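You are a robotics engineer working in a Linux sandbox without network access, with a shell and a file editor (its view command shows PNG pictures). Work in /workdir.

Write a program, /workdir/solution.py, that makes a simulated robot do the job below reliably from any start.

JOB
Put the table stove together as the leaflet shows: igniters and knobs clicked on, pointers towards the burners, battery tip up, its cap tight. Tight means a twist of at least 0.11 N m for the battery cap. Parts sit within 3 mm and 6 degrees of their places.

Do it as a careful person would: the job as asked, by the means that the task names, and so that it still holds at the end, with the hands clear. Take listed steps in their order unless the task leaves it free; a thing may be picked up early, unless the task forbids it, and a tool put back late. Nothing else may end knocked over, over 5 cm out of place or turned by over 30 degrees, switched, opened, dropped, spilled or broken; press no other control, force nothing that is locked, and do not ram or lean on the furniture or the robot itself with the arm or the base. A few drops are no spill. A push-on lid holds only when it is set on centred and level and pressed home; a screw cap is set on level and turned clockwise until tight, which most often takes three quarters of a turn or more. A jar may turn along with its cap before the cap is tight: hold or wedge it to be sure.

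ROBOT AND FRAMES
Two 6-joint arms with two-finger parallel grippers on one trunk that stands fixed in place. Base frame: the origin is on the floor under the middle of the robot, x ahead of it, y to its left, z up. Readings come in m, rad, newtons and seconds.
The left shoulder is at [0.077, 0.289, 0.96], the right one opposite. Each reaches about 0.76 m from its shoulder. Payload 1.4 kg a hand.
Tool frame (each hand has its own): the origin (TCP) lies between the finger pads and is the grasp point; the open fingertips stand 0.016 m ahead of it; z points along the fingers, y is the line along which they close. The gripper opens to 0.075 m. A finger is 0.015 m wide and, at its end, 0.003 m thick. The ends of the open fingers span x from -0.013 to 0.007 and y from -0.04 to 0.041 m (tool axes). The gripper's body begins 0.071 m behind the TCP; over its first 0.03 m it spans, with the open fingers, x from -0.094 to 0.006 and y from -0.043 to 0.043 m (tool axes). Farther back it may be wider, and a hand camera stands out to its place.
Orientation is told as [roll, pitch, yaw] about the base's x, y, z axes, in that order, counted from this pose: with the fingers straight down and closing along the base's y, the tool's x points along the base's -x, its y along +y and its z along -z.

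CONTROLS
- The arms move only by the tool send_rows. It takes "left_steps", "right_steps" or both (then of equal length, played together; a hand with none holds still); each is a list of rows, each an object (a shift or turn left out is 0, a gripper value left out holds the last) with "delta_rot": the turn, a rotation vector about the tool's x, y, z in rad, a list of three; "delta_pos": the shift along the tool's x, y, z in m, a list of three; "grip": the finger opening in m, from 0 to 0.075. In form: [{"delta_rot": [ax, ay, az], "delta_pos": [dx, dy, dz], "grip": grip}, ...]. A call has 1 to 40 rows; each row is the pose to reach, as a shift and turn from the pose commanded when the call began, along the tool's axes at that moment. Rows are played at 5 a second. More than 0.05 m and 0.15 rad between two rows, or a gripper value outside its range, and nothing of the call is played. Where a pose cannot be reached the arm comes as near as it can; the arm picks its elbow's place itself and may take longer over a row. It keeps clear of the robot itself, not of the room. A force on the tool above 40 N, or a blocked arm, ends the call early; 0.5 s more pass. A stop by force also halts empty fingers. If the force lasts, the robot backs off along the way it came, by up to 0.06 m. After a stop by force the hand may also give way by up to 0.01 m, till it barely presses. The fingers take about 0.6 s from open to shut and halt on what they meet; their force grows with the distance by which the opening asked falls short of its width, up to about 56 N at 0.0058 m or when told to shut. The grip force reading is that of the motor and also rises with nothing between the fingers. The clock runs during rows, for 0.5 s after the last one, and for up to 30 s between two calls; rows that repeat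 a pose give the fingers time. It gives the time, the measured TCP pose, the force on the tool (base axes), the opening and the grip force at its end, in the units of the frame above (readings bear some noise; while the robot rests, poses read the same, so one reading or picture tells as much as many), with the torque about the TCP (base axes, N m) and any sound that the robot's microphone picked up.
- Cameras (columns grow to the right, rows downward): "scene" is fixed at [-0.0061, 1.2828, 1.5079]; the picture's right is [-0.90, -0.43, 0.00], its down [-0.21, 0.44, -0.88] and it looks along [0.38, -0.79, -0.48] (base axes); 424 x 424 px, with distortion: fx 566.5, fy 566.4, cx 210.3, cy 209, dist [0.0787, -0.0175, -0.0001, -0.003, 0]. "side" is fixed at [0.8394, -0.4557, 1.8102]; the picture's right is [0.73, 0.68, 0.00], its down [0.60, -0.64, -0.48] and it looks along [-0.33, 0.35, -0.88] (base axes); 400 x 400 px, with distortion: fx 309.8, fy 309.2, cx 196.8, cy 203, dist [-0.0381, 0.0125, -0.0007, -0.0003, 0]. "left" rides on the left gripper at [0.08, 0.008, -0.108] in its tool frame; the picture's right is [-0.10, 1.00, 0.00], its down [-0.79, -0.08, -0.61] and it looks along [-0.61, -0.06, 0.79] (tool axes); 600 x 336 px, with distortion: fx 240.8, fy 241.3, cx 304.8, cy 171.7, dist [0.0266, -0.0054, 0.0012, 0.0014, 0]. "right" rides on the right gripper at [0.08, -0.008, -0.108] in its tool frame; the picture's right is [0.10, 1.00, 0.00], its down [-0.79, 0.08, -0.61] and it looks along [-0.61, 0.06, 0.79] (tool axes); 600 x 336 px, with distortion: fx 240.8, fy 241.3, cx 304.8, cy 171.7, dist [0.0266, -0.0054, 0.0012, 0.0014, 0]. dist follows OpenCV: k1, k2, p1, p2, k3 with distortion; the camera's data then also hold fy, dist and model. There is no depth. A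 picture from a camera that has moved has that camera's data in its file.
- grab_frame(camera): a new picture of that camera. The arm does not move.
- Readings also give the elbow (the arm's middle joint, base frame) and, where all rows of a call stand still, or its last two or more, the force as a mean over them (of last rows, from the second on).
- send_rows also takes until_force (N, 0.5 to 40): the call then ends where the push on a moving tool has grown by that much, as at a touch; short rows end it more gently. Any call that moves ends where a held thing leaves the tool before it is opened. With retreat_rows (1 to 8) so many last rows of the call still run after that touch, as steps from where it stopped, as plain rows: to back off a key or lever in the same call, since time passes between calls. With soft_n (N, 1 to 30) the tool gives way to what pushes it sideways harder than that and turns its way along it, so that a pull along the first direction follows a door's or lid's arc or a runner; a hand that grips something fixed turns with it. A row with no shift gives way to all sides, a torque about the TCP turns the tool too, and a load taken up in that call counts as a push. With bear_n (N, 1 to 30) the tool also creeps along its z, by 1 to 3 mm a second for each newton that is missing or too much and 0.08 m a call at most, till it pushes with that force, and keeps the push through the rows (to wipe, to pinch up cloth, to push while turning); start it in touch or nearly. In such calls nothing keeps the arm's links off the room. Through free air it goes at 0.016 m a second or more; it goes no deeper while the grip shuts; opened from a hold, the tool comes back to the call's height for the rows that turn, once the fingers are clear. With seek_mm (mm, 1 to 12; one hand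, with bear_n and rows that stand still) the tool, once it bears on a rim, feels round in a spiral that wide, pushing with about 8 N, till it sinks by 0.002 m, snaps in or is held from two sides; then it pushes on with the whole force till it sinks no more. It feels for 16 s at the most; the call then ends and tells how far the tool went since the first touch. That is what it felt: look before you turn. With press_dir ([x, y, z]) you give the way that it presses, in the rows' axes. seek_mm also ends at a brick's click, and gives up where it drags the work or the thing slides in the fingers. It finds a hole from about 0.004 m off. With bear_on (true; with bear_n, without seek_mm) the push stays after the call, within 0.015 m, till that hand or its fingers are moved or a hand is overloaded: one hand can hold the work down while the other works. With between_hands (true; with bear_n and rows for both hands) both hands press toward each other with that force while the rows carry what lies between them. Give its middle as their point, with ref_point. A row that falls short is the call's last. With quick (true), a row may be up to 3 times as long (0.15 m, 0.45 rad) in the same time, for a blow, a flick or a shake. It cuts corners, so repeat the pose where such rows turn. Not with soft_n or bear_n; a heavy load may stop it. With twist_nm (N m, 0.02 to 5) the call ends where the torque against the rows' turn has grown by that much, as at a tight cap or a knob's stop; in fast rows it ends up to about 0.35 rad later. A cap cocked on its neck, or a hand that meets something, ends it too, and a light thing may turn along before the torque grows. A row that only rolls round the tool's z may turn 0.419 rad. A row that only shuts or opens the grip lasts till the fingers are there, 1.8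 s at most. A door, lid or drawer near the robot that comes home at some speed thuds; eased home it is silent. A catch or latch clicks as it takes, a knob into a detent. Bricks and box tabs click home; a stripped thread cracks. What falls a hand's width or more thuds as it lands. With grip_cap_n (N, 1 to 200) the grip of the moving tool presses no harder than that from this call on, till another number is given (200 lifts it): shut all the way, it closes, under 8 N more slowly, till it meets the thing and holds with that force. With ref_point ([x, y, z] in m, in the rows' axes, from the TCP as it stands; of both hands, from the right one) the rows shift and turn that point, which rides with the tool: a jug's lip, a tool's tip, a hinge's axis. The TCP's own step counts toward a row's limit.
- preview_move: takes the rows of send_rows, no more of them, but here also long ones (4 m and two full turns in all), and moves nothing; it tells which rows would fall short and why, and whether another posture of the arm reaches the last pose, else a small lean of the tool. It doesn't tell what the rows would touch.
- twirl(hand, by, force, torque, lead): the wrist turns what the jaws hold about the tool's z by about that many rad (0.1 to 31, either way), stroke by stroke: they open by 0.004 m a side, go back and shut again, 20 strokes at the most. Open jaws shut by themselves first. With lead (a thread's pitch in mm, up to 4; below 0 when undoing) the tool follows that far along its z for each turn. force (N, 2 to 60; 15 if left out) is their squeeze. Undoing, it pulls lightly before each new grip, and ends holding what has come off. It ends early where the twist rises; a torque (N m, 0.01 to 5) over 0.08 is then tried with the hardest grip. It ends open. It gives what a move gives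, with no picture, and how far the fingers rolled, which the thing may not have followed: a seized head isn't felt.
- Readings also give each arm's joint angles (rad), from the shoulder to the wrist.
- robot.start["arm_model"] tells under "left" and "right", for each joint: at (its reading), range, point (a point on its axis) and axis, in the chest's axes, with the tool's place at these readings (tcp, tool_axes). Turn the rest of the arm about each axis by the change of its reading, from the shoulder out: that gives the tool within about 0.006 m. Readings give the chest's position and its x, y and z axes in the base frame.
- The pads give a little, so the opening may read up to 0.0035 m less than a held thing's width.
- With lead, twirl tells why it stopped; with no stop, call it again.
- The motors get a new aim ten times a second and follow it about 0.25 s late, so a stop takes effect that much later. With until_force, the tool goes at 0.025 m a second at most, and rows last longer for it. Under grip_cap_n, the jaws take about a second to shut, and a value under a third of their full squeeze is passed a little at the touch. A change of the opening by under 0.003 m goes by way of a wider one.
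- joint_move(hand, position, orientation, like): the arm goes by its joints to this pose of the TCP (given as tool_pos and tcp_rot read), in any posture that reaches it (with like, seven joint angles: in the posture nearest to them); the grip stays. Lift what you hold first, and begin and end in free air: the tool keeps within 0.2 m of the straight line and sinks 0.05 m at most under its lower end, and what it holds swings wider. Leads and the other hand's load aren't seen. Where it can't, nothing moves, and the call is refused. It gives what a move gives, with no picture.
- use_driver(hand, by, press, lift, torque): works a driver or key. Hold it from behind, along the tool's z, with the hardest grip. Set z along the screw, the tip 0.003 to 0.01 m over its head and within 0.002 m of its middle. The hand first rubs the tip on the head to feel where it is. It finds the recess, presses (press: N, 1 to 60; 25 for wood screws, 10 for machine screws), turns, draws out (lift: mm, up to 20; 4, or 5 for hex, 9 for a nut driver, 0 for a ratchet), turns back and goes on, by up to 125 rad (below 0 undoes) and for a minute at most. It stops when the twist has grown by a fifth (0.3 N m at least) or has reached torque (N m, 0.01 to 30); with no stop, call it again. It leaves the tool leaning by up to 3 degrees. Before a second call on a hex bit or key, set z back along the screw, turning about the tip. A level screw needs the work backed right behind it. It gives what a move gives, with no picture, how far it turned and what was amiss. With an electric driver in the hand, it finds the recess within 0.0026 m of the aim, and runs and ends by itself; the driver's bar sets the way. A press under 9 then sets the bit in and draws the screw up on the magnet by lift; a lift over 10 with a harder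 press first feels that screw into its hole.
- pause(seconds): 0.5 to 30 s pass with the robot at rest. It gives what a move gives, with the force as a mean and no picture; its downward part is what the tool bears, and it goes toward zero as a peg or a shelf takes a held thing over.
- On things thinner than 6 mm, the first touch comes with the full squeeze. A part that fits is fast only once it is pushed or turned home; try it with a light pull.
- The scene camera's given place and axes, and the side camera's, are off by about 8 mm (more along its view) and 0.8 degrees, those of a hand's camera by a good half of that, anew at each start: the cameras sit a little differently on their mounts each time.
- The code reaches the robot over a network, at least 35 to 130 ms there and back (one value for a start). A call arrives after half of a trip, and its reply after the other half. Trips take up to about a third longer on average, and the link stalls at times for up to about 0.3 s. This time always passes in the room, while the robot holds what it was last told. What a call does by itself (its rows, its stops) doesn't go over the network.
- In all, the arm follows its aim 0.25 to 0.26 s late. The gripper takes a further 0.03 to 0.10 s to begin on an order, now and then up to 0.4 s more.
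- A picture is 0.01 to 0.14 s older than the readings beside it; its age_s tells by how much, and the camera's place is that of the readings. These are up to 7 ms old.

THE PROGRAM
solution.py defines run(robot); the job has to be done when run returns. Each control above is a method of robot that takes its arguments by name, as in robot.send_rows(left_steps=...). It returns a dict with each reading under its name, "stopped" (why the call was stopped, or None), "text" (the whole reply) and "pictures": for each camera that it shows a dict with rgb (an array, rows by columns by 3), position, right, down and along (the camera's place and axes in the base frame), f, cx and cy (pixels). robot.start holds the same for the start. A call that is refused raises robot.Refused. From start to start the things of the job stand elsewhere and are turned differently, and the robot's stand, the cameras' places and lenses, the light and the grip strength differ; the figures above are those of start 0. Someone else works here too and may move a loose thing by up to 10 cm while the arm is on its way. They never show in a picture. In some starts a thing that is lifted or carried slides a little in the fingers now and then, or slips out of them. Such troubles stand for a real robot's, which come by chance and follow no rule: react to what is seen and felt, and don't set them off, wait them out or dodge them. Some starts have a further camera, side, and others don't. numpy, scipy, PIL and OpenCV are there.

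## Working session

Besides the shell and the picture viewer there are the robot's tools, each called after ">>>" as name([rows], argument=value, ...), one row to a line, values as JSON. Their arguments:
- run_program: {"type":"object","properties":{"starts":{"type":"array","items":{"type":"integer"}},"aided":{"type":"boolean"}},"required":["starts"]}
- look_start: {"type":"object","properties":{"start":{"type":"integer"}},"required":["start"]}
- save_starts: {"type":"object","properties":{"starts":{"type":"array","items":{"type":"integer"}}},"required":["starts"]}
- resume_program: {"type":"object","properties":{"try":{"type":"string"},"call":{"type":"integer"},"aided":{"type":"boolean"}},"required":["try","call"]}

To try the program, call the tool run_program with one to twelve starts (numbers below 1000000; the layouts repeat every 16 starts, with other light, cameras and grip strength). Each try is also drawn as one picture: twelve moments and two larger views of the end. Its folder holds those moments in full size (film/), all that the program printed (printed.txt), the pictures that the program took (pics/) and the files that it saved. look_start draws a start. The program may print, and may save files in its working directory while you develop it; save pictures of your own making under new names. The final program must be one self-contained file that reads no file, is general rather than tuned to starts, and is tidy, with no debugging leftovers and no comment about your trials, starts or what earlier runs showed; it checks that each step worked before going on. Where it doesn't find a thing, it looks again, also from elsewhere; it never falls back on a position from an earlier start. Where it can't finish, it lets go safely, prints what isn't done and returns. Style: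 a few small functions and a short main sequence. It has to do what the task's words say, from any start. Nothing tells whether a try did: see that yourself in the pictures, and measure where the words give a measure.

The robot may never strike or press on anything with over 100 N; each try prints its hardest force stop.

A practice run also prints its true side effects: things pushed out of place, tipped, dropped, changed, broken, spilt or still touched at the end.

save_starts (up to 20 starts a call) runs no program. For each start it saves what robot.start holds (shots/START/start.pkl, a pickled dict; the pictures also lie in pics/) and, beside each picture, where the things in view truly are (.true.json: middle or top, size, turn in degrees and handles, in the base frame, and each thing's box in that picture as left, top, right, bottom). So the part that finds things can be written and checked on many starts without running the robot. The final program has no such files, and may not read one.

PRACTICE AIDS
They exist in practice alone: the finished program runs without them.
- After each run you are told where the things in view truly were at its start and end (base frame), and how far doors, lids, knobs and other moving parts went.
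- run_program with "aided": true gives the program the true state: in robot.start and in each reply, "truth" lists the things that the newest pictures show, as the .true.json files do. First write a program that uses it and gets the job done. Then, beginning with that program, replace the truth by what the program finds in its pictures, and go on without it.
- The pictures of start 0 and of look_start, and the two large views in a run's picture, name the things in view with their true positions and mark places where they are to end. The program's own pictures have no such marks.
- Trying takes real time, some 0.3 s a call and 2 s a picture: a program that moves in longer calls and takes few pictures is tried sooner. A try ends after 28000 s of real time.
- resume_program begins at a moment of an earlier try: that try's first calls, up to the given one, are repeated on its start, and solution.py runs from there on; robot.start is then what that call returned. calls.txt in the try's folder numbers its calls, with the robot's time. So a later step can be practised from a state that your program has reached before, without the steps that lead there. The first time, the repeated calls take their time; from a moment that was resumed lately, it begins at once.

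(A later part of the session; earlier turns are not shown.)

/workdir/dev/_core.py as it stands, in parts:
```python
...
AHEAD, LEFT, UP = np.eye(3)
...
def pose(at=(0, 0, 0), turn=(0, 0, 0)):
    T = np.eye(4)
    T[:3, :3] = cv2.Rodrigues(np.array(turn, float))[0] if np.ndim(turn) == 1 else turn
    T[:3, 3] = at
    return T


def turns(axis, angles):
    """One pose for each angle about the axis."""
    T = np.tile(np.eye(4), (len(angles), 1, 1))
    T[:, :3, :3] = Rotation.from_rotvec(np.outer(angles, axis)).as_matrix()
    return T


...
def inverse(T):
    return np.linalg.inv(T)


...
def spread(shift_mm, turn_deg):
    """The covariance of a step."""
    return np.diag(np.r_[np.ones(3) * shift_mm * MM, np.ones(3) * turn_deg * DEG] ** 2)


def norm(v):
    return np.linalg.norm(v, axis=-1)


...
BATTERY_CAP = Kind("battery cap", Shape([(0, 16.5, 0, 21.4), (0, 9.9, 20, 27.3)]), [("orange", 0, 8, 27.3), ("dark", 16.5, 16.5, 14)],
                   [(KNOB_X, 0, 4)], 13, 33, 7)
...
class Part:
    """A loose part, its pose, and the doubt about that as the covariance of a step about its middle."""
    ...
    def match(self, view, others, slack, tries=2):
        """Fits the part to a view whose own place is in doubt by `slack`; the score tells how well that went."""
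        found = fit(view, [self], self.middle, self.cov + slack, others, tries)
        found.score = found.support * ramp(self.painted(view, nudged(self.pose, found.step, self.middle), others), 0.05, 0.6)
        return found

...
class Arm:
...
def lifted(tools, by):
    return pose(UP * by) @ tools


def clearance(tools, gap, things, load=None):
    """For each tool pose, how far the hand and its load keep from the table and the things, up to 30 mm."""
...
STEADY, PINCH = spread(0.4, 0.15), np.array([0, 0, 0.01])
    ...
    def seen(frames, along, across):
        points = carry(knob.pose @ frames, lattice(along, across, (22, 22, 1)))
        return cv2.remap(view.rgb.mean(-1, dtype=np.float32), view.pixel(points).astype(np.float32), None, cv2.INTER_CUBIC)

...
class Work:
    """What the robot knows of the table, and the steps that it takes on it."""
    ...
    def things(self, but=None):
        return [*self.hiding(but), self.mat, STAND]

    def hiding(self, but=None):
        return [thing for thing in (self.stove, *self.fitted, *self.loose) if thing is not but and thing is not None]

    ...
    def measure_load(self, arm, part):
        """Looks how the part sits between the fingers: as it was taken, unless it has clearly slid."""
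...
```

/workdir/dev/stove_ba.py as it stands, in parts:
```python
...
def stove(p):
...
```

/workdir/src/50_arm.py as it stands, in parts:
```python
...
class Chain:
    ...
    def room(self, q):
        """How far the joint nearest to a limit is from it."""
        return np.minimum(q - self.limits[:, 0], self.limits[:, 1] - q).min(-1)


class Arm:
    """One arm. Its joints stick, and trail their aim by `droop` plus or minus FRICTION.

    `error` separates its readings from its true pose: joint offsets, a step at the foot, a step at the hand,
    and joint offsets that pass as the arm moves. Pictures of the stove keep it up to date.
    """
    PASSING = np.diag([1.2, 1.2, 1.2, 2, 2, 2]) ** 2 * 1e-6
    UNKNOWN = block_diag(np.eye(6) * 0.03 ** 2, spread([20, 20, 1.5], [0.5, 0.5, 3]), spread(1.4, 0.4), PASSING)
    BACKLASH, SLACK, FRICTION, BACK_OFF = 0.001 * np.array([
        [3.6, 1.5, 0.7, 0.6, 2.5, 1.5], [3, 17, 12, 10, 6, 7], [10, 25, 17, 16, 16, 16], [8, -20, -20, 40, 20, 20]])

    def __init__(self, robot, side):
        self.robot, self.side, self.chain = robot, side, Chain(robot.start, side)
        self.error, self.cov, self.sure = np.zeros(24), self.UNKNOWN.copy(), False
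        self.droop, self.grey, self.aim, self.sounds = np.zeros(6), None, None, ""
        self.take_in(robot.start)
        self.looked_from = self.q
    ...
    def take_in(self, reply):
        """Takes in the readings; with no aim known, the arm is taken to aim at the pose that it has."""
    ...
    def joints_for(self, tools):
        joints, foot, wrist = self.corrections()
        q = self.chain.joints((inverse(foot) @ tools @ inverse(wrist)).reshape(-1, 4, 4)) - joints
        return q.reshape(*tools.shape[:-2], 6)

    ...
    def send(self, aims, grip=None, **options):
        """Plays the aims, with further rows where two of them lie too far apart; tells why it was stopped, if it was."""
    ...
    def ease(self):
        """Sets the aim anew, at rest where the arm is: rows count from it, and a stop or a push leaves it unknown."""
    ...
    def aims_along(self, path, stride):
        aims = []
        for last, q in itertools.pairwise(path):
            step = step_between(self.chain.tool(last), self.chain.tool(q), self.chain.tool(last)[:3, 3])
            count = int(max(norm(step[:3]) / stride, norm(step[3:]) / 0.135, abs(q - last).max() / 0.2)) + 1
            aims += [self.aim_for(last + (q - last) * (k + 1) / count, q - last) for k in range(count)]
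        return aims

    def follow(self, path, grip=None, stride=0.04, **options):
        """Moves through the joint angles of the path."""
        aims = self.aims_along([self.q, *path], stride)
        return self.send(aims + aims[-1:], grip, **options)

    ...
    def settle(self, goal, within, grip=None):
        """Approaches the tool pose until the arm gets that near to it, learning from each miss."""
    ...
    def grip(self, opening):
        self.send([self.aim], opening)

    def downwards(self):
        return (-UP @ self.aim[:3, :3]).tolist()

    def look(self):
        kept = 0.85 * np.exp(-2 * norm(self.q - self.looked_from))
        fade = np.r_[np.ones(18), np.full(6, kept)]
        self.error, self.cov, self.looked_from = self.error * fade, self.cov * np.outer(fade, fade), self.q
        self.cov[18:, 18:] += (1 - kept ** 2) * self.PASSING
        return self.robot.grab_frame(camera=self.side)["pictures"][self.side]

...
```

```bash
cd /workdir; cat src/70_plan.py src/80_work.py
```

```text
# ---------------------------------------------------------------- planning grasps

HEADINGS = turns(UP, np.arange(24) * np.pi / 12)


def opening_for(kind):
    return min(kind.width + 0.02, OPEN)


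def crowding(gaps):
    return np.where(gaps > -0.001, 4 * np.exp((0.002 - gaps) / 0.0025), np.inf)


@functools.cache
def grasps_of(kind):
    """Tool poses in the part's frame, by heading and by style, and what each of them costs."""
    styles, costs = [], []
    pitches = np.arange(-65, 66, 5) if kind.slender else np.arange(-30, 51, 5)
    for (rank, offset), pitch in itertools.product(enumerate(kind.offsets), pitches * DEG):
        tool = tool_facing([0], [pitch])[0]
        pinch = carry(tool, np.array([0.6 + 3 * np.clip(pitch / 0.5, -1, 1), 0, 15.3]) * MM)
        tool[:3, 3] = offset[0] - pinch[0], offset[1], kind.tip - carry(tool, finger_corners(0)[0, 0])[:, 2].min()
        styles.append(tool)
        costs.append(((pitch - 0.1) / 0.6) ** 2 + 0.3 * (rank == 2))
    own = SimpleNamespace(shape=kind.shape, pose=pose([0.5, 0, 0.8]))
    costs = np.tile(costs + crowding(clearance(own.pose @ styles, opening_for(kind), [own])), (len(HEADINGS), 1))
    if kind.folds == 4:
        costs[np.arange(len(HEADINGS)) % 6 > 0] = np.inf
    return HEADINGS[:, None] @ np.array(styles), costs


def strain(arms, kind, T, things):
    """For each arm and each grasp on a part at this pose, how awkward it is; infinite if out of reach or blocked."""
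    tools = T @ grasps_of(kind)[0]
    room = np.array([np.minimum(*(arm.chain.room(arm.joints_for(lifted(tools, up))) for up in (0, 0.025))) for arm in arms])
    reached, blocked = (room > 0.02).any(0), np.full(tools.shape[:2], np.inf)
    if reached.any():
        blocked[reached] = crowding(clearance(lifted(tools[reached], 0.003), opening_for(kind), things))
    return np.where(room > 0.02, 4 * np.exp(-room.clip(0) / 0.12) + blocked, np.inf)


def by_yaw(table):
    """The strain for each yaw at which the part may be set down."""
    return np.array([np.roll(table, -k, axis=1) for k in range(len(HEADINGS))])


def next_leg(arms, part, seat, things, spots):
    """The arm, the grasp and the pose to carry the part to: its seat, or one of the spots for a change of grasp."""
    kind, (grasps, style), change = part.kind, grasps_of(part.kind), 4
    start = strain(arms, kind, part.pose, things) + style
    targets, ends = seat @ HEADINGS, by_yaw(strain(arms, kind, seat, things))
    if kind is BATTERY_CAP:
        ends = np.max([np.roll(ends, k, axis=0) for k in range(6)], 0)
    if kind.folds:
        targets, ends = targets[::len(HEADINGS) // kind.folds], ends[::len(HEADINGS) // kind.folds]
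    if (start + ends).min() > 2.5 * change and (spots := spots()):
        rests, onward = np.vstack([by_yaw(strain(arms, kind, spot, things)) for spot in spots]), ends
        for _ in range(2):
            via = rests + (rests + style + onward.min(0) + change).min((1, 2, 3), keepdims=True)
            onward = np.vstack([ends, via])
        targets, ends = np.vstack([targets, *(spot @ HEADINGS for spot in spots)]), onward
    target, arm, heading, way = np.unravel_index(np.argmin(start + ends), ends.shape)
    cost = (start + ends).min()
    if cost == np.inf:
        raise Trouble("no grasp brings it to its place")
    return SimpleNamespace(arm=arms[arm], grasp=grasps[heading, way], target=targets[target], cost=cost,
                           last=norm(targets[target][:3, 3] - seat[:3, 3]) < 1e-6)


def free_spots(kind, stove, mat, things):
    """Level places on the stove's plate and on the mat where a part of this kind can be set down for a while."""
    (near, right, _), (far, left, _) = mat.shape.bars[0]
    r, spots = kind.shape.radius, []
    plate = carry(stove.pose, lattice((-108 + r / MM, 108 - r / MM, 13), (-188 + r / MM, 188 - r / MM, 25), (0, 0, 1)))
    floor = lattice(((near + r) / MM + 5, min(far - r, 0.62) / MM, 16), ((right + r) / MM + 5, (left - r) / MM - 5, 40), (750, 750, 1))
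    places = np.vstack([plate, floor])
    gaps = np.min([thing.shape.distance(carry(inverse(thing.pose), places + UP * up)) for up in (0.012,)
                   for thing in things if thing is not mat and thing is not stove] + [np.full(len(places), 1.0)], 0)
    local = carry(inverse(stove.pose), places)
    beside = norm(local[:, None, :2] - STOVE.discs[:, 4:]) - STOVE.discs[:, 1]
    gaps = np.minimum(gaps, np.where(places[:, 2] > MAT_Z + 0.01, beside.min(1), STOVE.distance(local) - 0.01))
    for place in places[np.argsort(-np.minimum(gaps - r, 0.03) + 0.05 * abs(places[:, 1]))]:
        if gaps[np.argmin(norm(places - place))] > r + 0.008 and all(norm(place - spot) > 0.06 for spot in spots):
            spots.append(place)
    return [pose(spot) for spot in spots[:30]]


# ---------------------------------------------------------------- the work

PARKED = np.array([-0.78, 0.05, 1.65, 1.4, 1.57, 0])
# Joint angles from which an arm's camera shows its half of the table.
SURVEY = ((0.27, 0, 1.95, 1.27, 1.73, -1.12), (0.45, 0.45, 1.45, 1.42, 1.5, 0.4), (0.5, 0.75, 0.9, 1.4, 1.7, -1),
          (0.1, 0.7, 0.95, 1.4, 1.4, 1.35), (-0.05, 0.7, 0.95, 1.4, 1.74, -1.4), (-0.35, 0.75, 0.9, 1.4, 1.57, 0.9),
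          (-0.65, 0.6, 1.15, 1.4, 1.46, 0.7), (-0.39, 0.22, 1.71, 1.38, 1.64, -0.38))
STEADY, PINCH = spread(0.4, 0.15), np.array([0, 0, 0.01])


def pointer_of(view, knob):
    """By how much the knob's white line is turned from the x axis of its pose."""
    def seen(frames, along, across):
        points = carry(knob.pose @ frames, lattice(along, across, (22, 22, 1)))
        return cv2.remap(view.rgb.mean(-1, dtype=np.float32), view.pixel(points).astype(np.float32), None, cv2.INTER_CUBIC)

    frames = np.vstack([lifted(turns(UP, np.arange(120) * 3 * DEG), up * MM) for up in np.linspace(-1.6, 1.6, 9)])
    line = seen(frames, (4.8, 13.8, 9), (-0.5, 0.5, 2))
    around = np.hstack([seen(frames, (4.8, 12.3, 6), (-2.8, 2.8, 2)), seen(frames, (1.5, 2.8, 3), (-0.5, 0.5, 2))])
    best, along, across = frames[np.argmax(line.mean(1) - 0.3 * line.std(1) - around.mean(1))], (5.5, 13, 8), (-3, 3, 25)
    patch = seen(best[None], along, across).reshape(25, 8)
    weights = (patch - 0.6 * np.percentile(patch, 20) - 0.4 * patch.max(0)).clip(1e-6)
    middles = np.linspace(*across) @ weights / weights.sum(0)
    return wrapped(yaw_of(best) + np.polyfit(np.r_[0, np.linspace(*along)], np.r_[0, middles], 1, w=np.r_[0.2, np.ones(8)])[0])


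def squared_up(part):
    """Levels a part that stands flat; turns a round part that leans about its own axis till its y axis is level."""
    if tilt_of(part.pose) < 4 * DEG:
        part.pose = pose(part.middle, UP * yaw_of(part.pose)) @ pose(-UP * part.shape.top / 2)
    elif not part.kind.folds:
        part.pose = part.pose @ pose(turn=UP * np.arctan2(part.pose[2, 1], part.pose[2, 0]))


class Work:
    """What the robot knows of the table, and the steps that it takes on it."""

    def __init__(self, robot):
        self.arms = [Arm(robot, side) for side in ("left", "right")]
        self.stove, self.loose, self.fitted = None, [], []
        self.mat = SimpleNamespace(shape=Shape(bars=[((150, -900, 700), (900, 900, 815))]), pose=np.eye(4))
        for arm in self.arms:
            arm.mount, _ = true_mount(robot.start["pictures"][arm.side], arm.mount, arm.gap)
            arm.ease()

    def things(self, but=None):
        return [*self.hiding(but), self.mat, STAND]

    def hiding(self, but=None):
        return [thing for thing in (self.stove, *self.fitted, *self.loose) if thing is not but and thing is not None]

    def park(self, arm):
        if norm(arm.q - PARKED) > 0.3:
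            arm.follow(route(arm, PARKED, self.things()))

    def go(self, arm, q, grip=None, load=None):
        for other in self.arms:
            if other is not arm:
                self.park(other)
        stopped = arm.follow(route(arm, q, self.things(load), load), grip, stride=0.025 if load else 0.04)
        if stopped:
            raise Trouble("the arm was stopped: " + stopped)

    def look(self, arm, load=None):
        """A view from the arm's camera; what it shows of the stove corrects the arm's pose first."""
        picture, pivot = arm.look(), arm.tool[:3, 3]
        if load:
            load.pose = arm.tool @ load.in_hand
        match = functools.partial(fit, arm.view(picture), [self.stove, *self.fitted], pivot, others=self.loose)
        found = match(arm.doubt(pivot))
        if found.length > 700 and (found.support < 0.6 or found.surprise > 4):
            wide = match(arm.doubt(pivot) + spread(8, 2), tries=12)
            if wide.support > max(found.support + 0.08, 0.55):
                arm.cov += 0.3 * arm.UNKNOWN
                found = match(arm.doubt(pivot), tries=0, start=wide.step)
        arm.sure = found.support > 0.45 and found.length > 250 and found.surprise < 6
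        if arm.sure:
            arm.correct(found, pivot)
        if load:
            load.pose = arm.tool @ load.in_hand
        return arm.view(picture)

    def views_of(self, arm, place, distance, wishes, but=None):
        views = []
        for heading, pitch in wishes:
            q = vantage(arm, place, distance, self.things(but), heading, pitch)
            if q is not None and norm(q - arm.q) > 0.1:
                self.go(arm, q, OPEN)
            if q is not None:
                views.append(self.look(arm))
        return views

    def find_stove(self, arm):
        for x, y in ((0.52, 0), (0.44, 0), (0.6, 0), (0.52, 0.12), (0.52, -0.12)):
            self.go(arm, vantage(arm, np.array([x, y, PLATE_Z + 0.011]), 0.3, self.things(), 0, -15), OPEN)
            picture = arm.look()
            seen = stove_sighting(arm.view(picture))
            if seen is not None:
                self.stove = self.stove or SimpleNamespace(shape=STOVE, pose=pose([*seen[:2, 3], PLATE_Z], UP * yaw_of(seen)))
                pivot = self.stove.pose[:3, 3]
                start = step_between(self.stove.pose, seen, pivot)
                arm.correct(fit(arm.view(picture), [self.stove], pivot, arm.doubt(pivot), tries=0, start=start), pivot)
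                arm.grey = mat_colour(arm.view(picture), self.stove)
                return
        raise Trouble("the stove was not found")

    def survey(self, arm):
        """Views of the arm's half of the table."""
        views = []
        for q in SURVEY:
            self.go(arm, np.array(q), OPEN)
            views.append(self.look(arm))
        return views

    def take_stock(self):
        views = []
        for arm in self.arms:
            self.find_stove(arm)
            place = self.stove.pose[:3, 3] + [-0.02, 0.05 * np.sign(arm.chain.foot[1]), 0.012]
            self.views_of(arm, place, 0.22, ((70, -15), (-70, -5), (0, 30)))
            views += self.survey(arm)
        self.mat = mat_under(self.stove, views)
        self.loose = find_parts([kind for kind in LEAFLET for _ in kind.seats], views, [self.stove])
        for part in self.loose:
            squared_up(part)

    def plan(self, part, seat):
        things = self.things(part)
        return next_leg(self.arms, part, seat, things, lambda: free_spots(part.kind, self.stove, self.mat, things))

    def nearest_arm(self, place):
        return min(self.arms, key=lambda arm: norm(arm.chain.foot - place))

    def inspect(self, arm, part):
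        """Looks at the part closely from two sides and takes in how it lies now; tells whether it was there."""
        others, slack = self.hiding(part), spread(1, 0.3)
        views = self.views_of(arm, part.middle, 0.16 + 0.8 * part.shape.radius, ((-55, 10), (55, 10)), part)
        known = best_pose([Part(part.kind, part.pose, part.cov + spread(4, 3))], views, others, slack)
        fresh = candidates(part.kind, views, [likely_places(view, [part.kind], MAT_Z - 0.003) for view in views], others, slack)
        best = max([known, *fresh], key=lambda found: found.score - 0.3 * norm(found.middle - part.middle))
        if best.score < 0.3:
            return False
        shift, part.pose, part.cov, part.score = norm(best.middle - part.middle), best.pose, best.cov + spread(0.7, 0.5), best.score
        squared_up(part)
        if part.kind is KNOB:
            part.pose = part.pose @ pose(turn=UP * np.angle(sum(np.exp(1j * pointer_of(view, part)) for view in views)))
        return shift < 0.025 or self.inspect(arm, part)

    def search(self, kind, views):
        """Adds the most convincing part of this kind that the views show besides the known ones."""
        found = [part for level in (MAT_Z - 0.003, PLATE_Z) for part in find_parts([kind], views, self.hiding(), level=level)]
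        for part in sorted(found, key=lambda part: -part.score)[:1]:
            squared_up(part)
            self.loose.append(part)
        return bool(found)

    def find(self, kind, seat):
        """A loose part of this kind, seen from close by. Where it is gone, looks round that place, then all over the table."""
        for attempt in range(5):
            parts = sorted((part for part in self.loose if part.kind is kind), key=lambda part: norm(part.middle - seat[:3, 3]))
            if not parts:
                self.search(kind, [view for arm in self.arms for view in self.survey(arm)])
                continue
            part, arm = parts[0], self.nearest_arm(parts[0].middle)
            with contextlib.suppress(Trouble):
                arm = self.plan(part, seat).arm
            if self.inspect(arm, part):
                return part
            self.loose.remove(part)
            if attempt < 2:
                self.search(kind, self.views_of(self.nearest_arm(part.middle), part.middle, 0.29, ((-60, -5), (0, -20), (60, -5))))
        raise Trouble("it was not found")

    def recheck(self, arm, part):
        found = part.match(arm.view(arm.look()), self.hiding(part), STEADY, 3)
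        if found.support > 0.3:
            part.take_in(found, STEADY)
        return found

    def pick(self, arm, part, grasp):
        kind = part.kind
        above = 0.02 + (0.015 if part.lying else part.shape.top - kind.tip)
        self.go(arm, arm.joints_for(lifted(part.pose @ grasp, above)), min(opening_for(kind) + 0.015, OPEN))
        if self.recheck(arm, part).support < 0.3:
            raise Trouble("it has been moved")
        for height in (0.003, 0, 0):
            arm.settle(lifted(part.pose @ grasp, height), 0.001 + height, opening_for(kind))
            self.recheck(arm, part)
            if norm((arm.tool - part.pose @ grasp)[:3, 3]) < 0.002:
                break
        slip = step_between(inverse(grasp), inverse(arm.tool) @ part.pose, PINCH) * [1, 0, 1, 0, 1, 0]
        arm.grip(0)
        part.in_hand = part.taken = nudged(inverse(grasp), slip, PINCH)
        arm.rise(0.025, 0.005)
        if not self.holds(arm, part):
            raise Trouble("the grasp missed it")

    def holds(self, arm, part):
        return -0.0035 < arm.gap - part.kind.width < 0.002

    def measure_load(self, arm, part):
        """Looks how the part sits between the fingers: as it was taken, unless it has clearly slid."""
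        view, slack = self.look(arm, part), spread(0.2, 0.1)
        if not self.holds(arm, part):
            raise Trouble("it slipped out of the fingers")
        swing = lever(part.middle - carry(arm.tool, PINCH)) @ both_axes(arm.tool)
        steady, slid = (Part(part.kind, arm.tool @ part.taken, swing @ doubt @ swing.T)
                        for doubt in (spread([1.2, 0.4, 1], [1.5, 2, 2.5]), spread([3.2, 0.5, 3.2], [3.5, 6, 4])))
        for guess, tries in ((steady, 2), (slid, 6)):
            guess.found = guess.match(view, [], slack, tries)
            guess.take_in(guess.found, slack)
        best = slid if slid.found.support > steady.found.support + 0.08 else steady
        if part.kind is KNOB:
            turned, known = pointer_of(view, best), yaw_of(inverse(best.pose) @ part.pose)
            best.pose = best.pose @ pose(turn=UP * (turned if abs(turned - known) > 6 * DEG else (turned + known) / 2))
        if best.found.support > 0.25:
            part.pose, part.in_hand = best.pose, inverse(arm.tool) @ best.pose
        if best is slid:
            part.taken = part.in_hand
        return best.found

    def line_up(self, arm, part, target, height):
        """Brings the held part to that height over the target."""
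        for more in (0.012, 0, 0, 0, 0):
            self.measure_load(arm, part)
            off = step_between(lifted(target, height), part.pose, target[:3, 3] + UP * height)
            if norm(off[:2]) < 0.0015 and abs(off[2]) < 0.003 and norm(off[3:5]) < 2 * DEG and abs(off[5]) < 1.5 * DEG:
                break
            arm.settle(lifted(target, height + more) @ inverse(part.in_hand), 0.001 + more / 4)

    def push_home(self, arm, part, seat):
        """Feels the part into its seat; tells whether it went all the way, and clicked if it is one that does."""
        kind, arm.sounds = part.kind, ""
        arm.approach(lifted(seat, max(kind.sink - 0.003, -0.001)) @ inverse(part.in_hand))
        for feeling in ({}, {"seek_mm": 5})[kind.press > 0:]:
            arm.send([arm.aim] * (5 + int(kind.sink / 0.003)), bear_n=kind.press or 6, press_dir=arm.downwards(), **feeling)
            self.measure_load(arm, part)
            if "snap" in arm.sounds if kind.press else part.pose[2, 3] - seat[2, 3] < max(0.0035, 0.4 * kind.sink):
                return True
        return False

    def place(self, arm, part, target, seated):
        height = part.kind.sink * seated + 0.005
        self.go(arm, arm.joints_for(lifted(target, height + 0.022) @ inverse(part.in_hand)), load=part)
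        for _ in range(3):
            self.line_up(arm, part, target, height)
            if not seated:
                arm.approach(lifted(target, -0.001) @ inverse(part.in_hand))
            if not seated or self.push_home(arm, part, target):
                return
            arm.rise(target[2, 3] + height + 0.01 - part.pose[2, 3])
        raise Trouble("it did not go home")

    def let_go(self, arm, part):
        part.pose, part.cov = arm.tool @ part.in_hand, spread(2, 3)
        arm.grip(min(part.kind.width + 0.014, OPEN))
        arm.rise(0.04)

    def tighten(self, arm, cap):
        """Turns the cap clockwise about its own axis, stroke by stroke, till the twist rises."""
        tools = cap.pose @ turns(UP, -0.125 * np.arange(17)) @ inverse(cap.in_hand)
        free = (arm.chain.room(arm.joints_for(tools)) > 0.05) & (clearance(tools, cap.kind.width + 0.012, self.things(cap)) > 0)
        tools = tools[:max(np.cumprod(free).sum(), 4)]
        for _ in range(8):
            stopped = arm.follow(arm.joints_for(tools[1:]), bear_n=4, press_dir=arm.downwards(), twist_nm=self.TWIST)
            self.measure_load(arm, cap)
            if stopped:
                return
            arm.grip(cap.kind.width + 0.012)
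            arm.follow(arm.joints_for(tools[-2::-1]))
            arm.settle(tools[0], 0.001)
            arm.grip(0)
    TWIST = 0.25

    def sits(self, arm, part, seat):
        """Whether the view from just above shows the part in its seat."""
        view = self.look(arm)
        seen = Part(part.kind, seat, spread([2, 2, 1], [2, 2, 3]))
        found = seen.match(view, self.hiding(part), STEADY, 3)
        seen.take_in(found, STEADY)
        self.last = seen, found
        return found.support > 0.3 and norm(seen.middle - carry(seat, UP * part.shape.top / 2)) < 0.003 and tilt_of(seen.pose) < 5 * DEG

    def carry_over(self, part, leg):
        """Takes the part one leg of its way; if it can't be placed there, it goes back to where it was."""
        arm, origin, droop = leg.arm, part.pose, leg.arm.droop
        try:
            self.pick(arm, part, leg.grasp)
            droop = arm.droop
            self.place(arm, part, leg.target, leg.last)
            if leg.last and part.kind is BATTERY_CAP:
                self.tighten(arm, part)
        except Trouble:
            if self.holds(arm, part):
                with contextlib.suppress(Trouble):
                    self.place(arm, part, origin, False)
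            raise
        finally:
            arm.droop = droop
            if self.holds(arm, part):
                self.let_go(arm, part)

    def fit_part(self, kind, seat):
        seat, trouble = self.stove.pose @ seat, "it does not sit right"
        for _ in range(self.TRIES):
            try:
                part = self.find(kind, seat)
                leg = self.plan(part, seat)
                self.carry_over(part, leg)
                if leg.last and self.sits(leg.arm, part, leg.target):
                    part.pose = leg.target
                    self.loose.remove(part)
                    self.fitted.append(part)
                    return
            except Trouble as error:
                trouble = error
        raise Trouble(f"{kind.name}: {trouble}")
    TRIES = 3
```

```bash
cd /workdir; cat dev/run_dev.py dev/logw.py dev/x1.py dev/lk.py dev/build.py; cat dev/cfg.json
```

```text
import pickle,os,time,json,traceback
def snapshot(w):
    return dict(arms=[{k:v for k,v in vars(a).items() if k!='robot' and k!='chain'} for a in w.arms],stove=w.stove.pose,mat=w.mat.shape.bars,
        **{g:[{**{k:v for k,v in vars(p).items() if k not in('kind','shape')},'name':p.kind.name} for p in getattr(w,g)] for g in('loose','fitted')})
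def restore(robot,s):
    K={k.name:k for k in LEAFLET}; w=Work.__new__(Work); w.arms=[]
    for d in s['arms']:
        a=Arm(SimpleNamespace(start=s['start']),d['side']); vars(a).update(d); a.robot=robot; w.arms.append(a)
    w.stove=SimpleNamespace(shape=STOVE,pose=s['stove']); w.mat=SimpleNamespace(shape=Shape(bars=s['mat']/MM),pose=np.eye(4))
    for g in('loose','fitted'):
        setattr(w,g,[])
        for d in s[g]: p=Part(K[d['name']],None,None); vars(p).update(d); getattr(w,g).append(p)
    return w
def instrument(robot):
    out=open('trace.txt','w',buffering=1); f=lambda v,k=1e3:' '.join('%.1f'%x for x in np.ravel(v)*k)
    def say(*a): print(robot.calls(),*a,file=out)
    robot.say=say
    def wrap(cls,name,after,before=None):
        if not hasattr(cls,name): return
        g=getattr(cls,name)
        def h(*a,**kw):
            b=before(*a,**kw) if before else None
            try: r=g(*a,**kw)
            except Trouble as e: say('TROUBLE',name,e); raise
            after(r,b,*a,**kw); return r
        setattr(cls,name,h)
    def sent(r,b,arm,aims,grip=None,**o):
        R=[x for x in robot.log[b:] if x[0]=='send_rows'][-1][2]; went=[v for k,v in R.items() if 'first touch' in k]
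        if o or r or 'heard' in R: say('  send',{k:v for k,v in o.items() if k!='press_dir'} or '','t%.0f'%R['time'],'F',f(R[arm.side+'_ft_force'],1),'Mz %.2f'%R[arm.side+'_moment'][2],(r or '')[:100],R.get('heard',''),went and 'went '+f(went))
    wrap(Arm,'send',sent,lambda *a,**k:len(robot.log))
    wrap(Arm,'ease',lambda r,b,arm:norm(arm.reading[:3,3]-b)>0.002 and say('  ease',f(arm.reading[:3,3]-b)),lambda arm:arm.reading[:3,3])
    wrap(Arm,'approach',lambda r,b,arm,goal,*a,**k:say('  appr',f(step_between(goal,arm.tool,goal[:3,3])[:3]),'|',f(step_between(goal,arm.tool,goal[:3,3])[3:],1/DEG)))
    wrap(Arm,'correct',lambda r,b,arm,found,p:say('  stove %.2f len %d sur %.1f'%(found.support,found.length,found.surprise),'step',f(found.step[:3])))
    def viewed(r,b,w,arm,load=None): robot.note('look',arm.side,r.camera,arm.tool,arm.gap,arm.grey,[(getattr(getattr(t,'kind',None),'name','stove'),t.pose) for t in w.hiding()],load and load.kind.name)
    wrap(Work,'look',viewed)
    def matched(n):
        def m(r,b,w,arm,part,*a,**k):
            x=''
            if n=='load':
                S=min((w.stove.pose@s for s in part.kind.seats),key=lambda S:norm(S[:3,3]-part.pose[:3,3])); x='at '+f(part.pose[:3,3]-S[:3,3])+' tilt %.1f gap %.1f'%(tilt_of(part.pose)/DEG,arm.gap*1e3)+(' SLID' if part.taken is not b else '')+(' yaw %.1f'%(wrapped(yaw_of(part.pose)-yaw_of(S),2*np.pi/part.kind.folds)/DEG) if part.kind.folds else '')
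            say('  '+n,'%.2f sur %.1f'%(r.support,r.surprise),'step',f(r.step[:3]),x)
            robot.note('look',arm.side,arm.tool@arm.mount,arm.tool,arm.gap,arm.grey,[(part.kind.name,part.pose)],n)
        return m
    wrap(Work,'recheck',matched('recheck')); wrap(Work,'measure_load',matched('load'),lambda w,arm,p:p.taken)
    wrap(Work,'inspect',lambda r,b,w,arm,p:say(' inspect',r,'%.2f'%p.score,'moved',f(p.middle-b),'at',f(p.pose[:3,3]),'tilt %.0f'%(tilt_of(p.pose)/DEG)),lambda w,arm,p:p.middle)
    wrap(Work,'search',lambda r,b,w,k,v:say(' search',len(v),r,r and '%.2f '%w.loose[-1].score+f(w.loose[-1].middle)))
    wrap(Work,'pick',lambda r,b,w,arm,p,g:say(' picked',arm.side,'z %.1f pitch %.0f gap %.1f'%(p.pose[2,3]*1e3,np.degrees(np.arccos(-g[2,2])),arm.gap*1e3)))
    for n in('plan','place','find','fit_part','go'): wrap(Work,n,lambda *a,**k:0)
    wrap(Work,'sits',lambda r,b,w,arm,p,T:say(' sits',r,'%.2f'%w.last[1].support,f(w.last[0].pose[:3,3]-T[:3,3]),'tilt %.1f'%(tilt_of(w.last[0].pose)/DEG),'droop',f(arm.droop)))
    wrap(Work,'take_stock',lambda r,b,w:say('stock',len(w.loose),' '.join('%s:%.2f'%(p.kind.name[0]+p.kind.name.split()[-1][:4],p.score) for p in w.loose),'mat',f(w.mat.shape.bars[0,:,:2])))
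def run(robot):
    cfg=json.load(open('/workdir/dev/cfg.json')); cfg.update(cfg.get(os.getcwd().split('start')[-1],{})); robot=Logged(robot); instrument(robot); exec(cfg.get('patch',''),globals())
    try:
        if cfg.get('resume'):
            s=pickle.load(open('/workdir/runs/%s/cp%02d.pkl'%tuple(cfg['resume']),'rb')); robot.base=s['calls']; robot.log.append(('base',s['calls'],{},0)); w=restore(robot,s); start=s['start']; first=cfg['resume'][1]
        else: w=Work(robot); w.take_stock(); start=robot.start; first=0
        for k,(kind,seat) in enumerate((kind,seat) for kind in LEAFLET for seat in kind.seats):
            if k<first or k not in cfg.get('only',range(99)): continue
            pickle.dump({**snapshot(w),'start':start,'calls':robot.calls()},open('cp%02d.pkl'%k,'wb'))
            if k>=cfg.get('stop',99): break
            robot.say('==',k,kind.name,'cpu %.0f'%time.process_time())
            try: w.fit_part(kind,seat)
            except Trouble as e: pass
            except Exception: robot.say(traceback.format_exc()[-700:])
    finally: robot.save()
class Logged:
    """development only: records every call"""
    def __init__(s,robot):
        s._r=robot; s.base=0; s.n=0; s.start=robot.start; s.Refused=robot.Refused; s.log=[('start',{},s._pack(robot.start),time.time())]
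    def _pack(s,r):
        r=dict(r); r['pictures']={c:{**p,'rgb':cv2.imencode('.jpg',p['rgb'],[cv2.IMWRITE_JPEG_QUALITY,97,cv2.IMWRITE_JPEG_SAMPLING_FACTOR,cv2.IMWRITE_JPEG_SAMPLING_FACTOR_444])[1]} for c,p in r.get('pictures',{}).items()}
        return r
    def __getattr__(s,n):
        f=getattr(s._r,n)
        def g(**kw):
            r=f(**kw); s.n+=1; s.log.append((n,kw,s._pack(r),time.time())); return r
        return g
    def calls(s): return s.base+s.n
    def note(s,*a): s.log.append(('note',a,{},time.time()))
    def save(s): pickle.dump(s.log,open('log.pkl','wb'))
def _ts(w):
    arm=w.arms[1]; w.park(w.arms[0])
    for rep in range(3):
      for x in (0.52,0.44):
        w.go(arm, vantage(arm, np.array([x, 0, PLATE_Z + 0.011]), 0.3, w.things(), 0, -15), OPEN)
        if rep==1: arm.robot.pause(seconds=0.5)
        if rep==2: arm.send([arm.aim])
        arm.look(); arm.look(); arm.robot.pause(seconds=1); arm.look()
    w.stove=SimpleNamespace(pose=np.eye(4))
Work.take_stock=_ts
from dv import *
K={k.name:k.shape for k in LEAFLET}; K['stove']=STOVE
def looks(run):
    log=load(run); out={}; k=0; pic=None
    for n,kw,r,t in log[1:]:
        if n=='base': k=kw
        elif n!='note':
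            k+=1
            if n=='grab_frame': pic=list(r['pictures'].values())[0]; kp=k; out[k]=SimpleNamespace(view=View(pic,camera_pose(pic)),things=[],tag=None)
        elif kw[0]=='look':
            _,side,cam,tool,gap,grey,things,tag=kw; v=View(pic,cam,grey); mask_hand(v,tool,gap); v.side,v.tool,v.gap=side,tool,gap
            d=dict([(f'{i}{a}',(a,T)) for i,(a,T) in enumerate(out[kp].things) if not(len(things)==1 and a==things[0][0] and norm(T[:3,3]-things[0][1][:3,3])<0.02)])
            out[kp]=SimpleNamespace(view=v,things=list(d.values())+things,tag=tag)
    return out
def crop(L,size=300,half=75,dots=True,at=(0,0,0.012)):
    v=L.view; k=size/2/half; c=v.pixel(carry(v.tool,at)) if hasattr(v,'tool') else np.array([305,205.])
    im=cv2.warpAffine(v.rgb,np.array([[-k,0,size/2+k*c[0]],[0,-k,size/2+k*c[1]]]),(size,size),flags=cv2.INTER_CUBIC)
    if dots and L.things:
        for u in size/2-k*(v.pixel(edges_in(v,[Th(K[a],T) for a,T in L.things]).points)-c): cv2.circle(im,tuple(np.round(u*16).astype(int)),13,(255,0,255),-1,cv2.LINE_AA,4)
    return im
if __name__=='__main__':
    ims=[];lab=[]; half=int(os.environ.get('H',100)); size=int(os.environ.get('S',400))
    for spec in sys.argv[1:]:
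        run,ks=spec.split(':'); A=looks(run)
        for r in ks.split(','):
            lo,hi=(r.split('-')*2)[:2]
            for k in A:
                if int(lo)<=k<=int(hi):
                    ims.append(crop(A[k],size,half,not os.environ.get('RAW')) if half else overlay(A[k].view,[Th(K[a],T) for a,T in A[k].things if not os.environ.get('RAW')],1)[::-1,::-1]); lab.append(k)
    sheet(ims,min(len(ims),1600//size if half else 3),'v/a.png',1,lab)
import glob,sys
def core(upto='99'):
    return ''.join(open(f).read() for f in sorted(glob.glob('/workdir/src/*.py')) if f.split('/')[-1][:2]<=upto)
if __name__=='__main__':
    extra=''.join('\n'+open(f).read() for f in sys.argv[1:])
    open('/workdir/solution.py','w').write(core()+extra)
    compile(open('/workdir/solution.py').read(),'solution.py','exec')
{"127":{"only":[],"patch":"exec(open('/workdir/dev/x1.py').read(),globals())"},
"95":{"only":[16,17]},"111":{"only":[17],"patch":"Work.TWIST=0.12"},"47":{"only":[16,17],"patch":"Work.TWIST=0.5"},"79":{"only":[12,13,14,15]}}
```

```bash
cd /workdir; ls runs | tail -8; for s in 95 111 47; do echo == $s; grep -v "  stove\|  appr\|  recheck" runs/012_start$s/trace.txt | cut -c1-170 | tail -32; done; ls runs/012_start95; sed -n 95,110p runs/012_start95/calls.txt | cut -c1-150
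```

```text
011_start63
011_start79
011_start95
012_start111
012_start127
012_start47
012_start79
012_start95
== 95
66  picked right z 749.3 pitch 5 gap 12.5
68   load 0.83 sur 0.2 step 0.0 0.0 -0.0 at 1.9 -1.3 74.5 tilt 1.3 gap 12.8
70   load 0.86 sur 0.2 step -0.1 -0.0 -0.0 at 0.5 -0.7 65.0 tilt 0.2 gap 12.8
72   load 0.76 sur 0.2 step 0.1 0.1 -0.0 at 0.6 0.3 52.4 tilt 0.4 gap 12.8
75   send {'bear_n': 6} t150 F 1.1 1.1 8.2 Mz -0.07   []
76   load 0.40 sur 0.3 step -0.0 0.1 -0.0 at -0.1 0.0 12.7 tilt 0.3 gap 12.8
79  sits True 0.87 -0.7 -0.3 -0.2 tilt 0.2 droop -2.6 -8.0 -1.3 -0.2 0.4 1.2
79 == 17 battery cap cpu 21
83  inspect True 0.73 moved -0.9 -1.2 1.2 at 276.4 -371.1 750.5 tilt 0
92  picked right z 750.1 pitch 5 gap 31.4
94   load 0.78 sur 0.8 step 0.2 0.8 0.3 at -1.0 1.2 44.2 tilt 1.0 gap 31.4
96   load 0.78 sur 0.8 step 0.2 0.8 0.3 at 2.2 1.5 35.0 tilt 0.9 gap 31.4
98   load 0.78 sur 0.8 step 0.2 0.8 0.3 at -0.5 0.7 18.1 tilt 0.3 gap 31.6
101   send {'bear_n': 6} t195 F -0.2 0.9 10.1 Mz -0.06   []
102   load 0.77 sur 1.0 step 0.2 0.8 0.4 at -0.3 -0.0 2.8 tilt 1.2 gap 31.6
104   send {'bear_n': 4, 'twist_nm': 0.25} t200 F 4.4 4.5 8.1 Mz 0.05   []
105   load 0.79 sur 1.5 step 0.7 -0.6 0.3 at 0.1 -0.5 1.6 tilt 1.5 gap 31.5
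111   send {'bear_n': 4, 'twist_nm': 0.25} t214 F 4.1 6.1 7.2 Mz 0.08   []
112   load 0.76 sur 1.8 step 1.0 -0.8 0.2 at -0.4 0.2 1.6 tilt 1.5 gap 31.7
118   send {'bear_n': 4, 'twist_nm': 0.25} t228 F 3.8 4.4 7.0 Mz 0.06   []
119   load 0.84 sur 1.0 step 1.0 -0.7 -1.9 at 0.1 -0.4 0.4 tilt 2.1 gap 31.6 SLID
125   send {'bear_n': 4, 'twist_nm': 0.25} t243 F 3.4 5.1 7.0 Mz 0.03   []
126   load 0.80 sur 0.8 step 0.1 -0.1 -0.4 at -0.2 -0.3 0.4 tilt 2.5 gap 31.8
133   send {'bear_n': 4, 'twist_nm': 0.25} t260 F 3.9 4.8 6.6 Mz 0.06   []
134   load 0.81 sur 1.0 step -0.2 0.1 -0.7 at -0.3 -0.1 -0.2 tilt 2.5 gap 31.7
141   send {'bear_n': 4, 'twist_nm': 0.25} t277 F 2.5 4.9 7.4 Mz 0.04   []
142   load 0.81 sur 1.6 step -0.7 0.5 -1.1 at -0.5 0.2 -0.1 tilt 2.3 gap 31.6
149   send {'bear_n': 4, 'twist_nm': 0.25} t294 F 3.1 4.2 8.3 Mz 0.11   []
150   load 0.84 sur 1.3 step -0.7 0.4 -1.0 at -0.2 0.0 -1.2 tilt 2.4 gap 31.5
156   send {'bear_n': 4, 'twist_nm': 0.25} t309 F 3.6 4.2 7.3 Mz 0.06   []
157   load 0.79 sur 1.1 step -0.2 0.1 -0.7 at -0.4 -0.1 -1.5 tilt 2.6 gap 31.6
167  sits True 0.94 -0.5 -1.0 -0.4 tilt 1.5 droop -0.8 -11.2 -4.2 0.0 -0.4 -0.1
== 111
54 stock 17 lcap:0.85 kcoll:0.84 kcoll:0.82 sring:0.81 lsupp:0.80 ssupp:0.79 lring:0.77 kknob:0.77 bcap:0.74 bbatt:0.68 lbase:0.66 sring:0.61 sbase:0.61 lring:0.60 kknob:
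54 == 17 battery cap cpu 20
58  inspect True 0.72 moved -0.3 -0.3 -0.6 at 277.6 -372.6 748.9 tilt 0
67  picked right z 748.9 pitch 5 gap 31.6
69   load 0.75 sur 1.7 step 0.4 1.7 0.9 at 0.7 4.3 43.5 tilt 1.9 gap 31.6
71   load 0.73 sur 1.6 step 0.4 1.6 0.9 at 0.2 1.4 33.2 tilt 0.3 gap 31.6
74   load 0.73 sur 1.6 step 0.4 1.6 0.9 at -0.3 -0.8 18.0 tilt 0.3 gap 31.6
77   send {'bear_n': 6} t154 F 0.4 0.8 9.1 Mz -0.04   []
78   load 0.69 sur 1.7 step 0.4 1.4 0.9 at -0.4 0.1 2.4 tilt 0.9 gap 31.6
80   send {'bear_n': 4, 'twist_nm': 0.12} t161 F 4.0 3.5 7.9 Mz 0.09   []
81   load 0.71 sur 2.1 step 1.2 -1.0 0.9 at 0.3 -0.5 1.0 tilt 1.2 gap 31.6
87   send {'bear_n': 4, 'twist_nm': 0.12} t177 F 3.7 3.3 7.3 Mz 0.10   []
88   load 0.68 sur 1.9 step 0.7 -0.7 0.1 at -0.3 0.0 1.6 tilt 1.4 gap 31.6
94   send {'bear_n': 4, 'twist_nm': 0.12} t193 F 2.9 4.4 7.6 Mz 0.08   []
95   load 0.73 sur 1.8 step -0.1 -0.0 -0.7 at -0.4 0.2 1.2 tilt 1.9 gap 31.9
103   send {'bear_n': 4, 'twist_nm': 0.12} t213 F 5.1 5.9 7.3 Mz 0.06   []
104   load 0.77 sur 1.1 step 1.5 -1.3 -1.3 at 0.2 -0.5 -0.1 tilt 2.6 gap 31.5 SLID
111   send {'bear_n': 4, 'twist_nm': 0.12} t230 F 2.7 2.5 8.1 Mz 0.07   []
112   load 0.78 sur 1.0 step -0.7 0.6 -0.6 at 0.7 -0.6 -1.2 tilt 2.9 gap 31.5
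118   send {'bear_n': 4, 'twist_nm': 0.12} t246 F 3.9 4.4 7.8 Mz 0.08   []
119   load 0.79 sur 1.6 step -1.0 0.8 -1.1 at 0.1 -0.2 -0.9 tilt 3.0 gap 31.5
125   send {'bear_n': 4, 'twist_nm': 0.12} t261 F 3.6 4.0 7.4 Mz 0.07   []
126   load 0.78 sur 1.6 step -1.1 0.9 -1.1 at 0.6 -0.4 -2.2 tilt 2.7 gap 31.7
132   send {'bear_n': 4, 'twist_nm': 0.12} t275 F 3.0 3.2 7.9 Mz 0.05   []
133   load 0.78 sur 1.7 step -0.9 0.7 -1.1 at -0.0 -0.1 -1.9 tilt 3.2 gap 32.1
141  sits True 0.91 -0.5 -0.9 -0.5 tilt 1.7 droop -1.8 -10.1 -4.6 -0.3 -2.2 -0.6
== 47
79   load 0.83 sur 0.5 step -0.4 0.1 -0.1 at -1.3 -3.4 46.7 tilt 1.7 gap 12.7
81   load 0.79 sur 0.5 step -0.5 -0.0 -0.1 at -3.2 -4.8 58.1 tilt 1.2 gap 12.7
83   load 0.86 sur 0.4 step -0.4 -0.0 -0.1 at -0.6 1.0 63.7 tilt 0.2 gap 12.7
85   load 0.75 sur 0.5 step -0.3 0.1 -0.2 at -0.9 -0.4 50.7 tilt 0.1 gap 12.7
88   send {'bear_n': 6} t185 F 1.0 1.7 8.5 Mz -0.08   []
89   load 0.38 sur 0.4 step -0.4 -0.2 -0.1 at 0.1 -0.1 13.2 tilt 0.5 gap 12.7
92  sits True 0.81 -0.2 -0.1 -0.1 tilt 0.1 droop -0.8 -8.5 -1.8 0.7 0.9 4.2
92 == 17 battery cap cpu 23
96  inspect True 0.73 moved -0.3 -0.8 0.6 at 278.3 -373.8 750.1 tilt 0
106  picked right z 749.6 pitch 5 gap 31.3
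108   load 0.74 sur 0.4 step 0.0 0.3 -0.0 at -1.0 0.8 44.7 tilt 1.2 gap 31.3
110   load 0.76 sur 0.5 step 0.0 0.3 -0.0 at 2.4 1.4 33.5 tilt 0.8 gap 31.3
114   load 0.74 sur 0.5 step -0.0 0.3 0.0 at 0.1 1.4 18.6 tilt 0.4 gap 31.3
117   send {'bear_n': 6} t237 F -0.7 1.2 8.3 Mz -0.08   []
118   load 0.75 sur 0.8 step -0.0 0.2 0.0 at -0.1 0.2 2.5 tilt 1.1 gap 31.3
120   send {'bear_n': 4, 'twist_nm': 0.5} t242 F 4.2 4.0 8.0 Mz 0.08   []
121   load 0.78 sur 1.3 step 0.3 -0.2 0.0 at -0.1 -0.8 1.5 tilt 1.4 gap 31.3
127   send {'bear_n': 4, 'twist_nm': 0.5} t256 F 3.2 3.7 7.3 Mz 0.06   []
128   load 0.76 sur 1.7 step 0.6 -0.6 0.1 at -0.5 -0.4 1.3 tilt 1.4 gap 31.8
135   send {'bear_n': 4, 'twist_nm': 0.5} t273 F 3.7 4.3 7.6 Mz 0.08   []
136   load 0.76 sur 1.7 step 0.1 0.1 -0.5 at -0.6 0.0 1.3 tilt 1.7 gap 31.7
142   send {'bear_n': 4, 'twist_nm': 0.5} t288 F 3.8 4.2 7.2 Mz 0.07   []
143   load 0.76 sur 2.4 step -0.6 1.1 -1.5 at -0.9 0.3 1.3 tilt 1.7 gap 31.9
150   send {'bear_n': 4, 'twist_nm': 0.5} t305 F 2.7 4.7 8.7 Mz 0.07   []
151   load 0.73 sur 2.4 step -0.4 0.7 -1.5 at -1.1 0.7 1.5 tilt 1.9 gap 31.7
159   send {'bear_n': 4, 'twist_nm': 0.5} t325 F 5.7 4.5 6.6 Mz 0.06   []
160   load 0.83 sur 1.3 step 0.8 -0.7 -2.9 at -0.3 -0.3 -1.0 tilt 2.5 gap 31.5 SLID
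167   send {'bear_n': 4, 'twist_nm': 0.5} t342 F 2.6 3.7 6.2 Mz 0.04   []
168   load 0.84 sur 1.1 step -0.6 0.9 -0.7 at 0.1 -0.8 -2.3 tilt 2.6 gap 31.9
176   send {'bear_n': 4, 'twist_nm': 0.5} t362 F 3.4 2.8 7.9 Mz 0.09   []
177   load 0.84 sur 2.5 step -1.2 1.8 -1.7 at -0.5 -0.1 -1.5 tilt 2.8 gap 31.9
184  sits True 0.91 -0.8 -0.7 -0.5 tilt 1.6 droop -1.4 -13.7 -1.9 -1.4 2.2 2.3
calls.txt
cp16.pkl
cp17.pkl
film
film.png
log.pkl
pics
printed.txt
solution.py
trace.txt
95 186.8 s send_rows
96 186.9 s grab_frame
97 189.6 s send_rows
98 189.7 s grab_frame
99 192.3 s send_rows
100 194.7 s send_rows
101 195.5 s joint_move
102 195.6 s grab_frame
103 199.9 s send_rows
104 200.7 s joint_move
105 200.7 s grab_frame
106 201.8 s send_rows
107 205.8 s send_rows
108 208.6 s send_rows
109 209.6 s send_rows
110 213.9 s send_rows
```

```bash
cd /workdir; python - <<'E'
import re
p='src/50_arm.py'; s=open(p).read()
s=s.replace("norm(step[3:]) / 0.135, abs(q - last).max() / 0.2)) + 1","norm(step[3:]) / 0.135, *(abs(q - last) / self.FASTEST))) + 1")
s=s.replace("""    BACKLASH, SLACK, FRICTION, BACK_OFF = 0.001""","""    FASTEST = np.array([0.12, 0.12, 0.12, 0.2, 0.2, 0.2])
    BACKLASH, SLACK, FRICTION, BACK_OFF = 0.001""")
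s=s.replace("return self.send(aims + aims[-1:], grip, **options)","return self.send(aims + aims[-1:] * 3, grip, **options)")
open(p,'w').write(s)
E
cat > dev/x2.py <<'E'
def _tighten(self, arm, cap):
    say=arm.robot.say
    for i in range(22):
        tools = cap.pose @ turns(UP, -0.125 * np.arange(17)) @ inverse(cap.in_hand) if i==0 else lifted(tools,0)
        if i==0:
            free = (arm.chain.room(arm.joints_for(tools)) > 0.05) & (clearance(tools, cap.kind.width + 0.012, self.things(cap)) > 0)
            tools = tools[:max(np.cumprod(free).sum(), 4)]; z0=cap.pose[2,3]; t0=tools
        stopped = arm.follow(arm.joints_for(tools[1:]), bear_n=4, press_dir=arm.downwards(), twist_nm=0.2)
        self.measure_load(arm, cap); cap.taken=cap.in_hand
        if stopped: 
            say('STOP',stopped)
            self.n=getattr(self,'n',0)+1
            if self.n>2: return
        arm.grip(cap.kind.width + 0.012)
        tools=lifted(t0,cap.pose[2,3]-z0)
        arm.follow(arm.joints_for(tools[-2::-1]))
        arm.settle(tools[0], 0.001)
        cap.in_hand=cap.taken=inverse(arm.tool)@cap.pose
        arm.grip(0)
Work.tighten=_tighten
E
cat > dev/x3.py <<'E'
_g=grasps_of
@functools.cache
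def grasps_of(kind):
    G,c=_g(kind); c=c.copy()
    if kind is BATTERY_CAP: c[abs(G[...,2,2])<0.9999]=np.inf
    return G,c
def _tighten(self, arm, cap):
    say=arm.robot.say
    for i in range(4):
        r=arm.robot.twirl(hand=arm.side,by=12,force=20,torque=0.2,lead=1.5)
        say('twirl',{k:v for k,v in r.items() if not k.startswith(('left','right','chest','pictures','text'))}, r['text'][-400:].replace('\n',' | '))
        arm.aim=None; arm.take_in(r); arm.ease()
        view=self.look(arm); seen=Part(cap.kind,cap.pose,spread([2,2,4],[2,2,3])); f=seen.match(view,self.hiding(cap),STEADY,6); seen.take_in(f,STEADY); cap.pose=seen.pose
        say('cap at',np.round((inverse(self.stove.pose)@cap.pose)[:3,3]*1e3,1),'%.2f'%f.support)
    arm.grip(0); cap.in_hand=inverse(arm.tool)@cap.pose
Work.tighten=_tighten
E
cat > dev/cfg.json <<'E'
{"143":{"only":[16,17],"patch":"exec(open('/workdir/dev/x2.py').read(),globals())"},
"159":{"only":[16,17],"patch":"exec(open('/workdir/dev/x3.py').read(),globals())"}}
E
python dev/build.py dev/logw.py dev/run_dev.py
```

```text
(no output)
```

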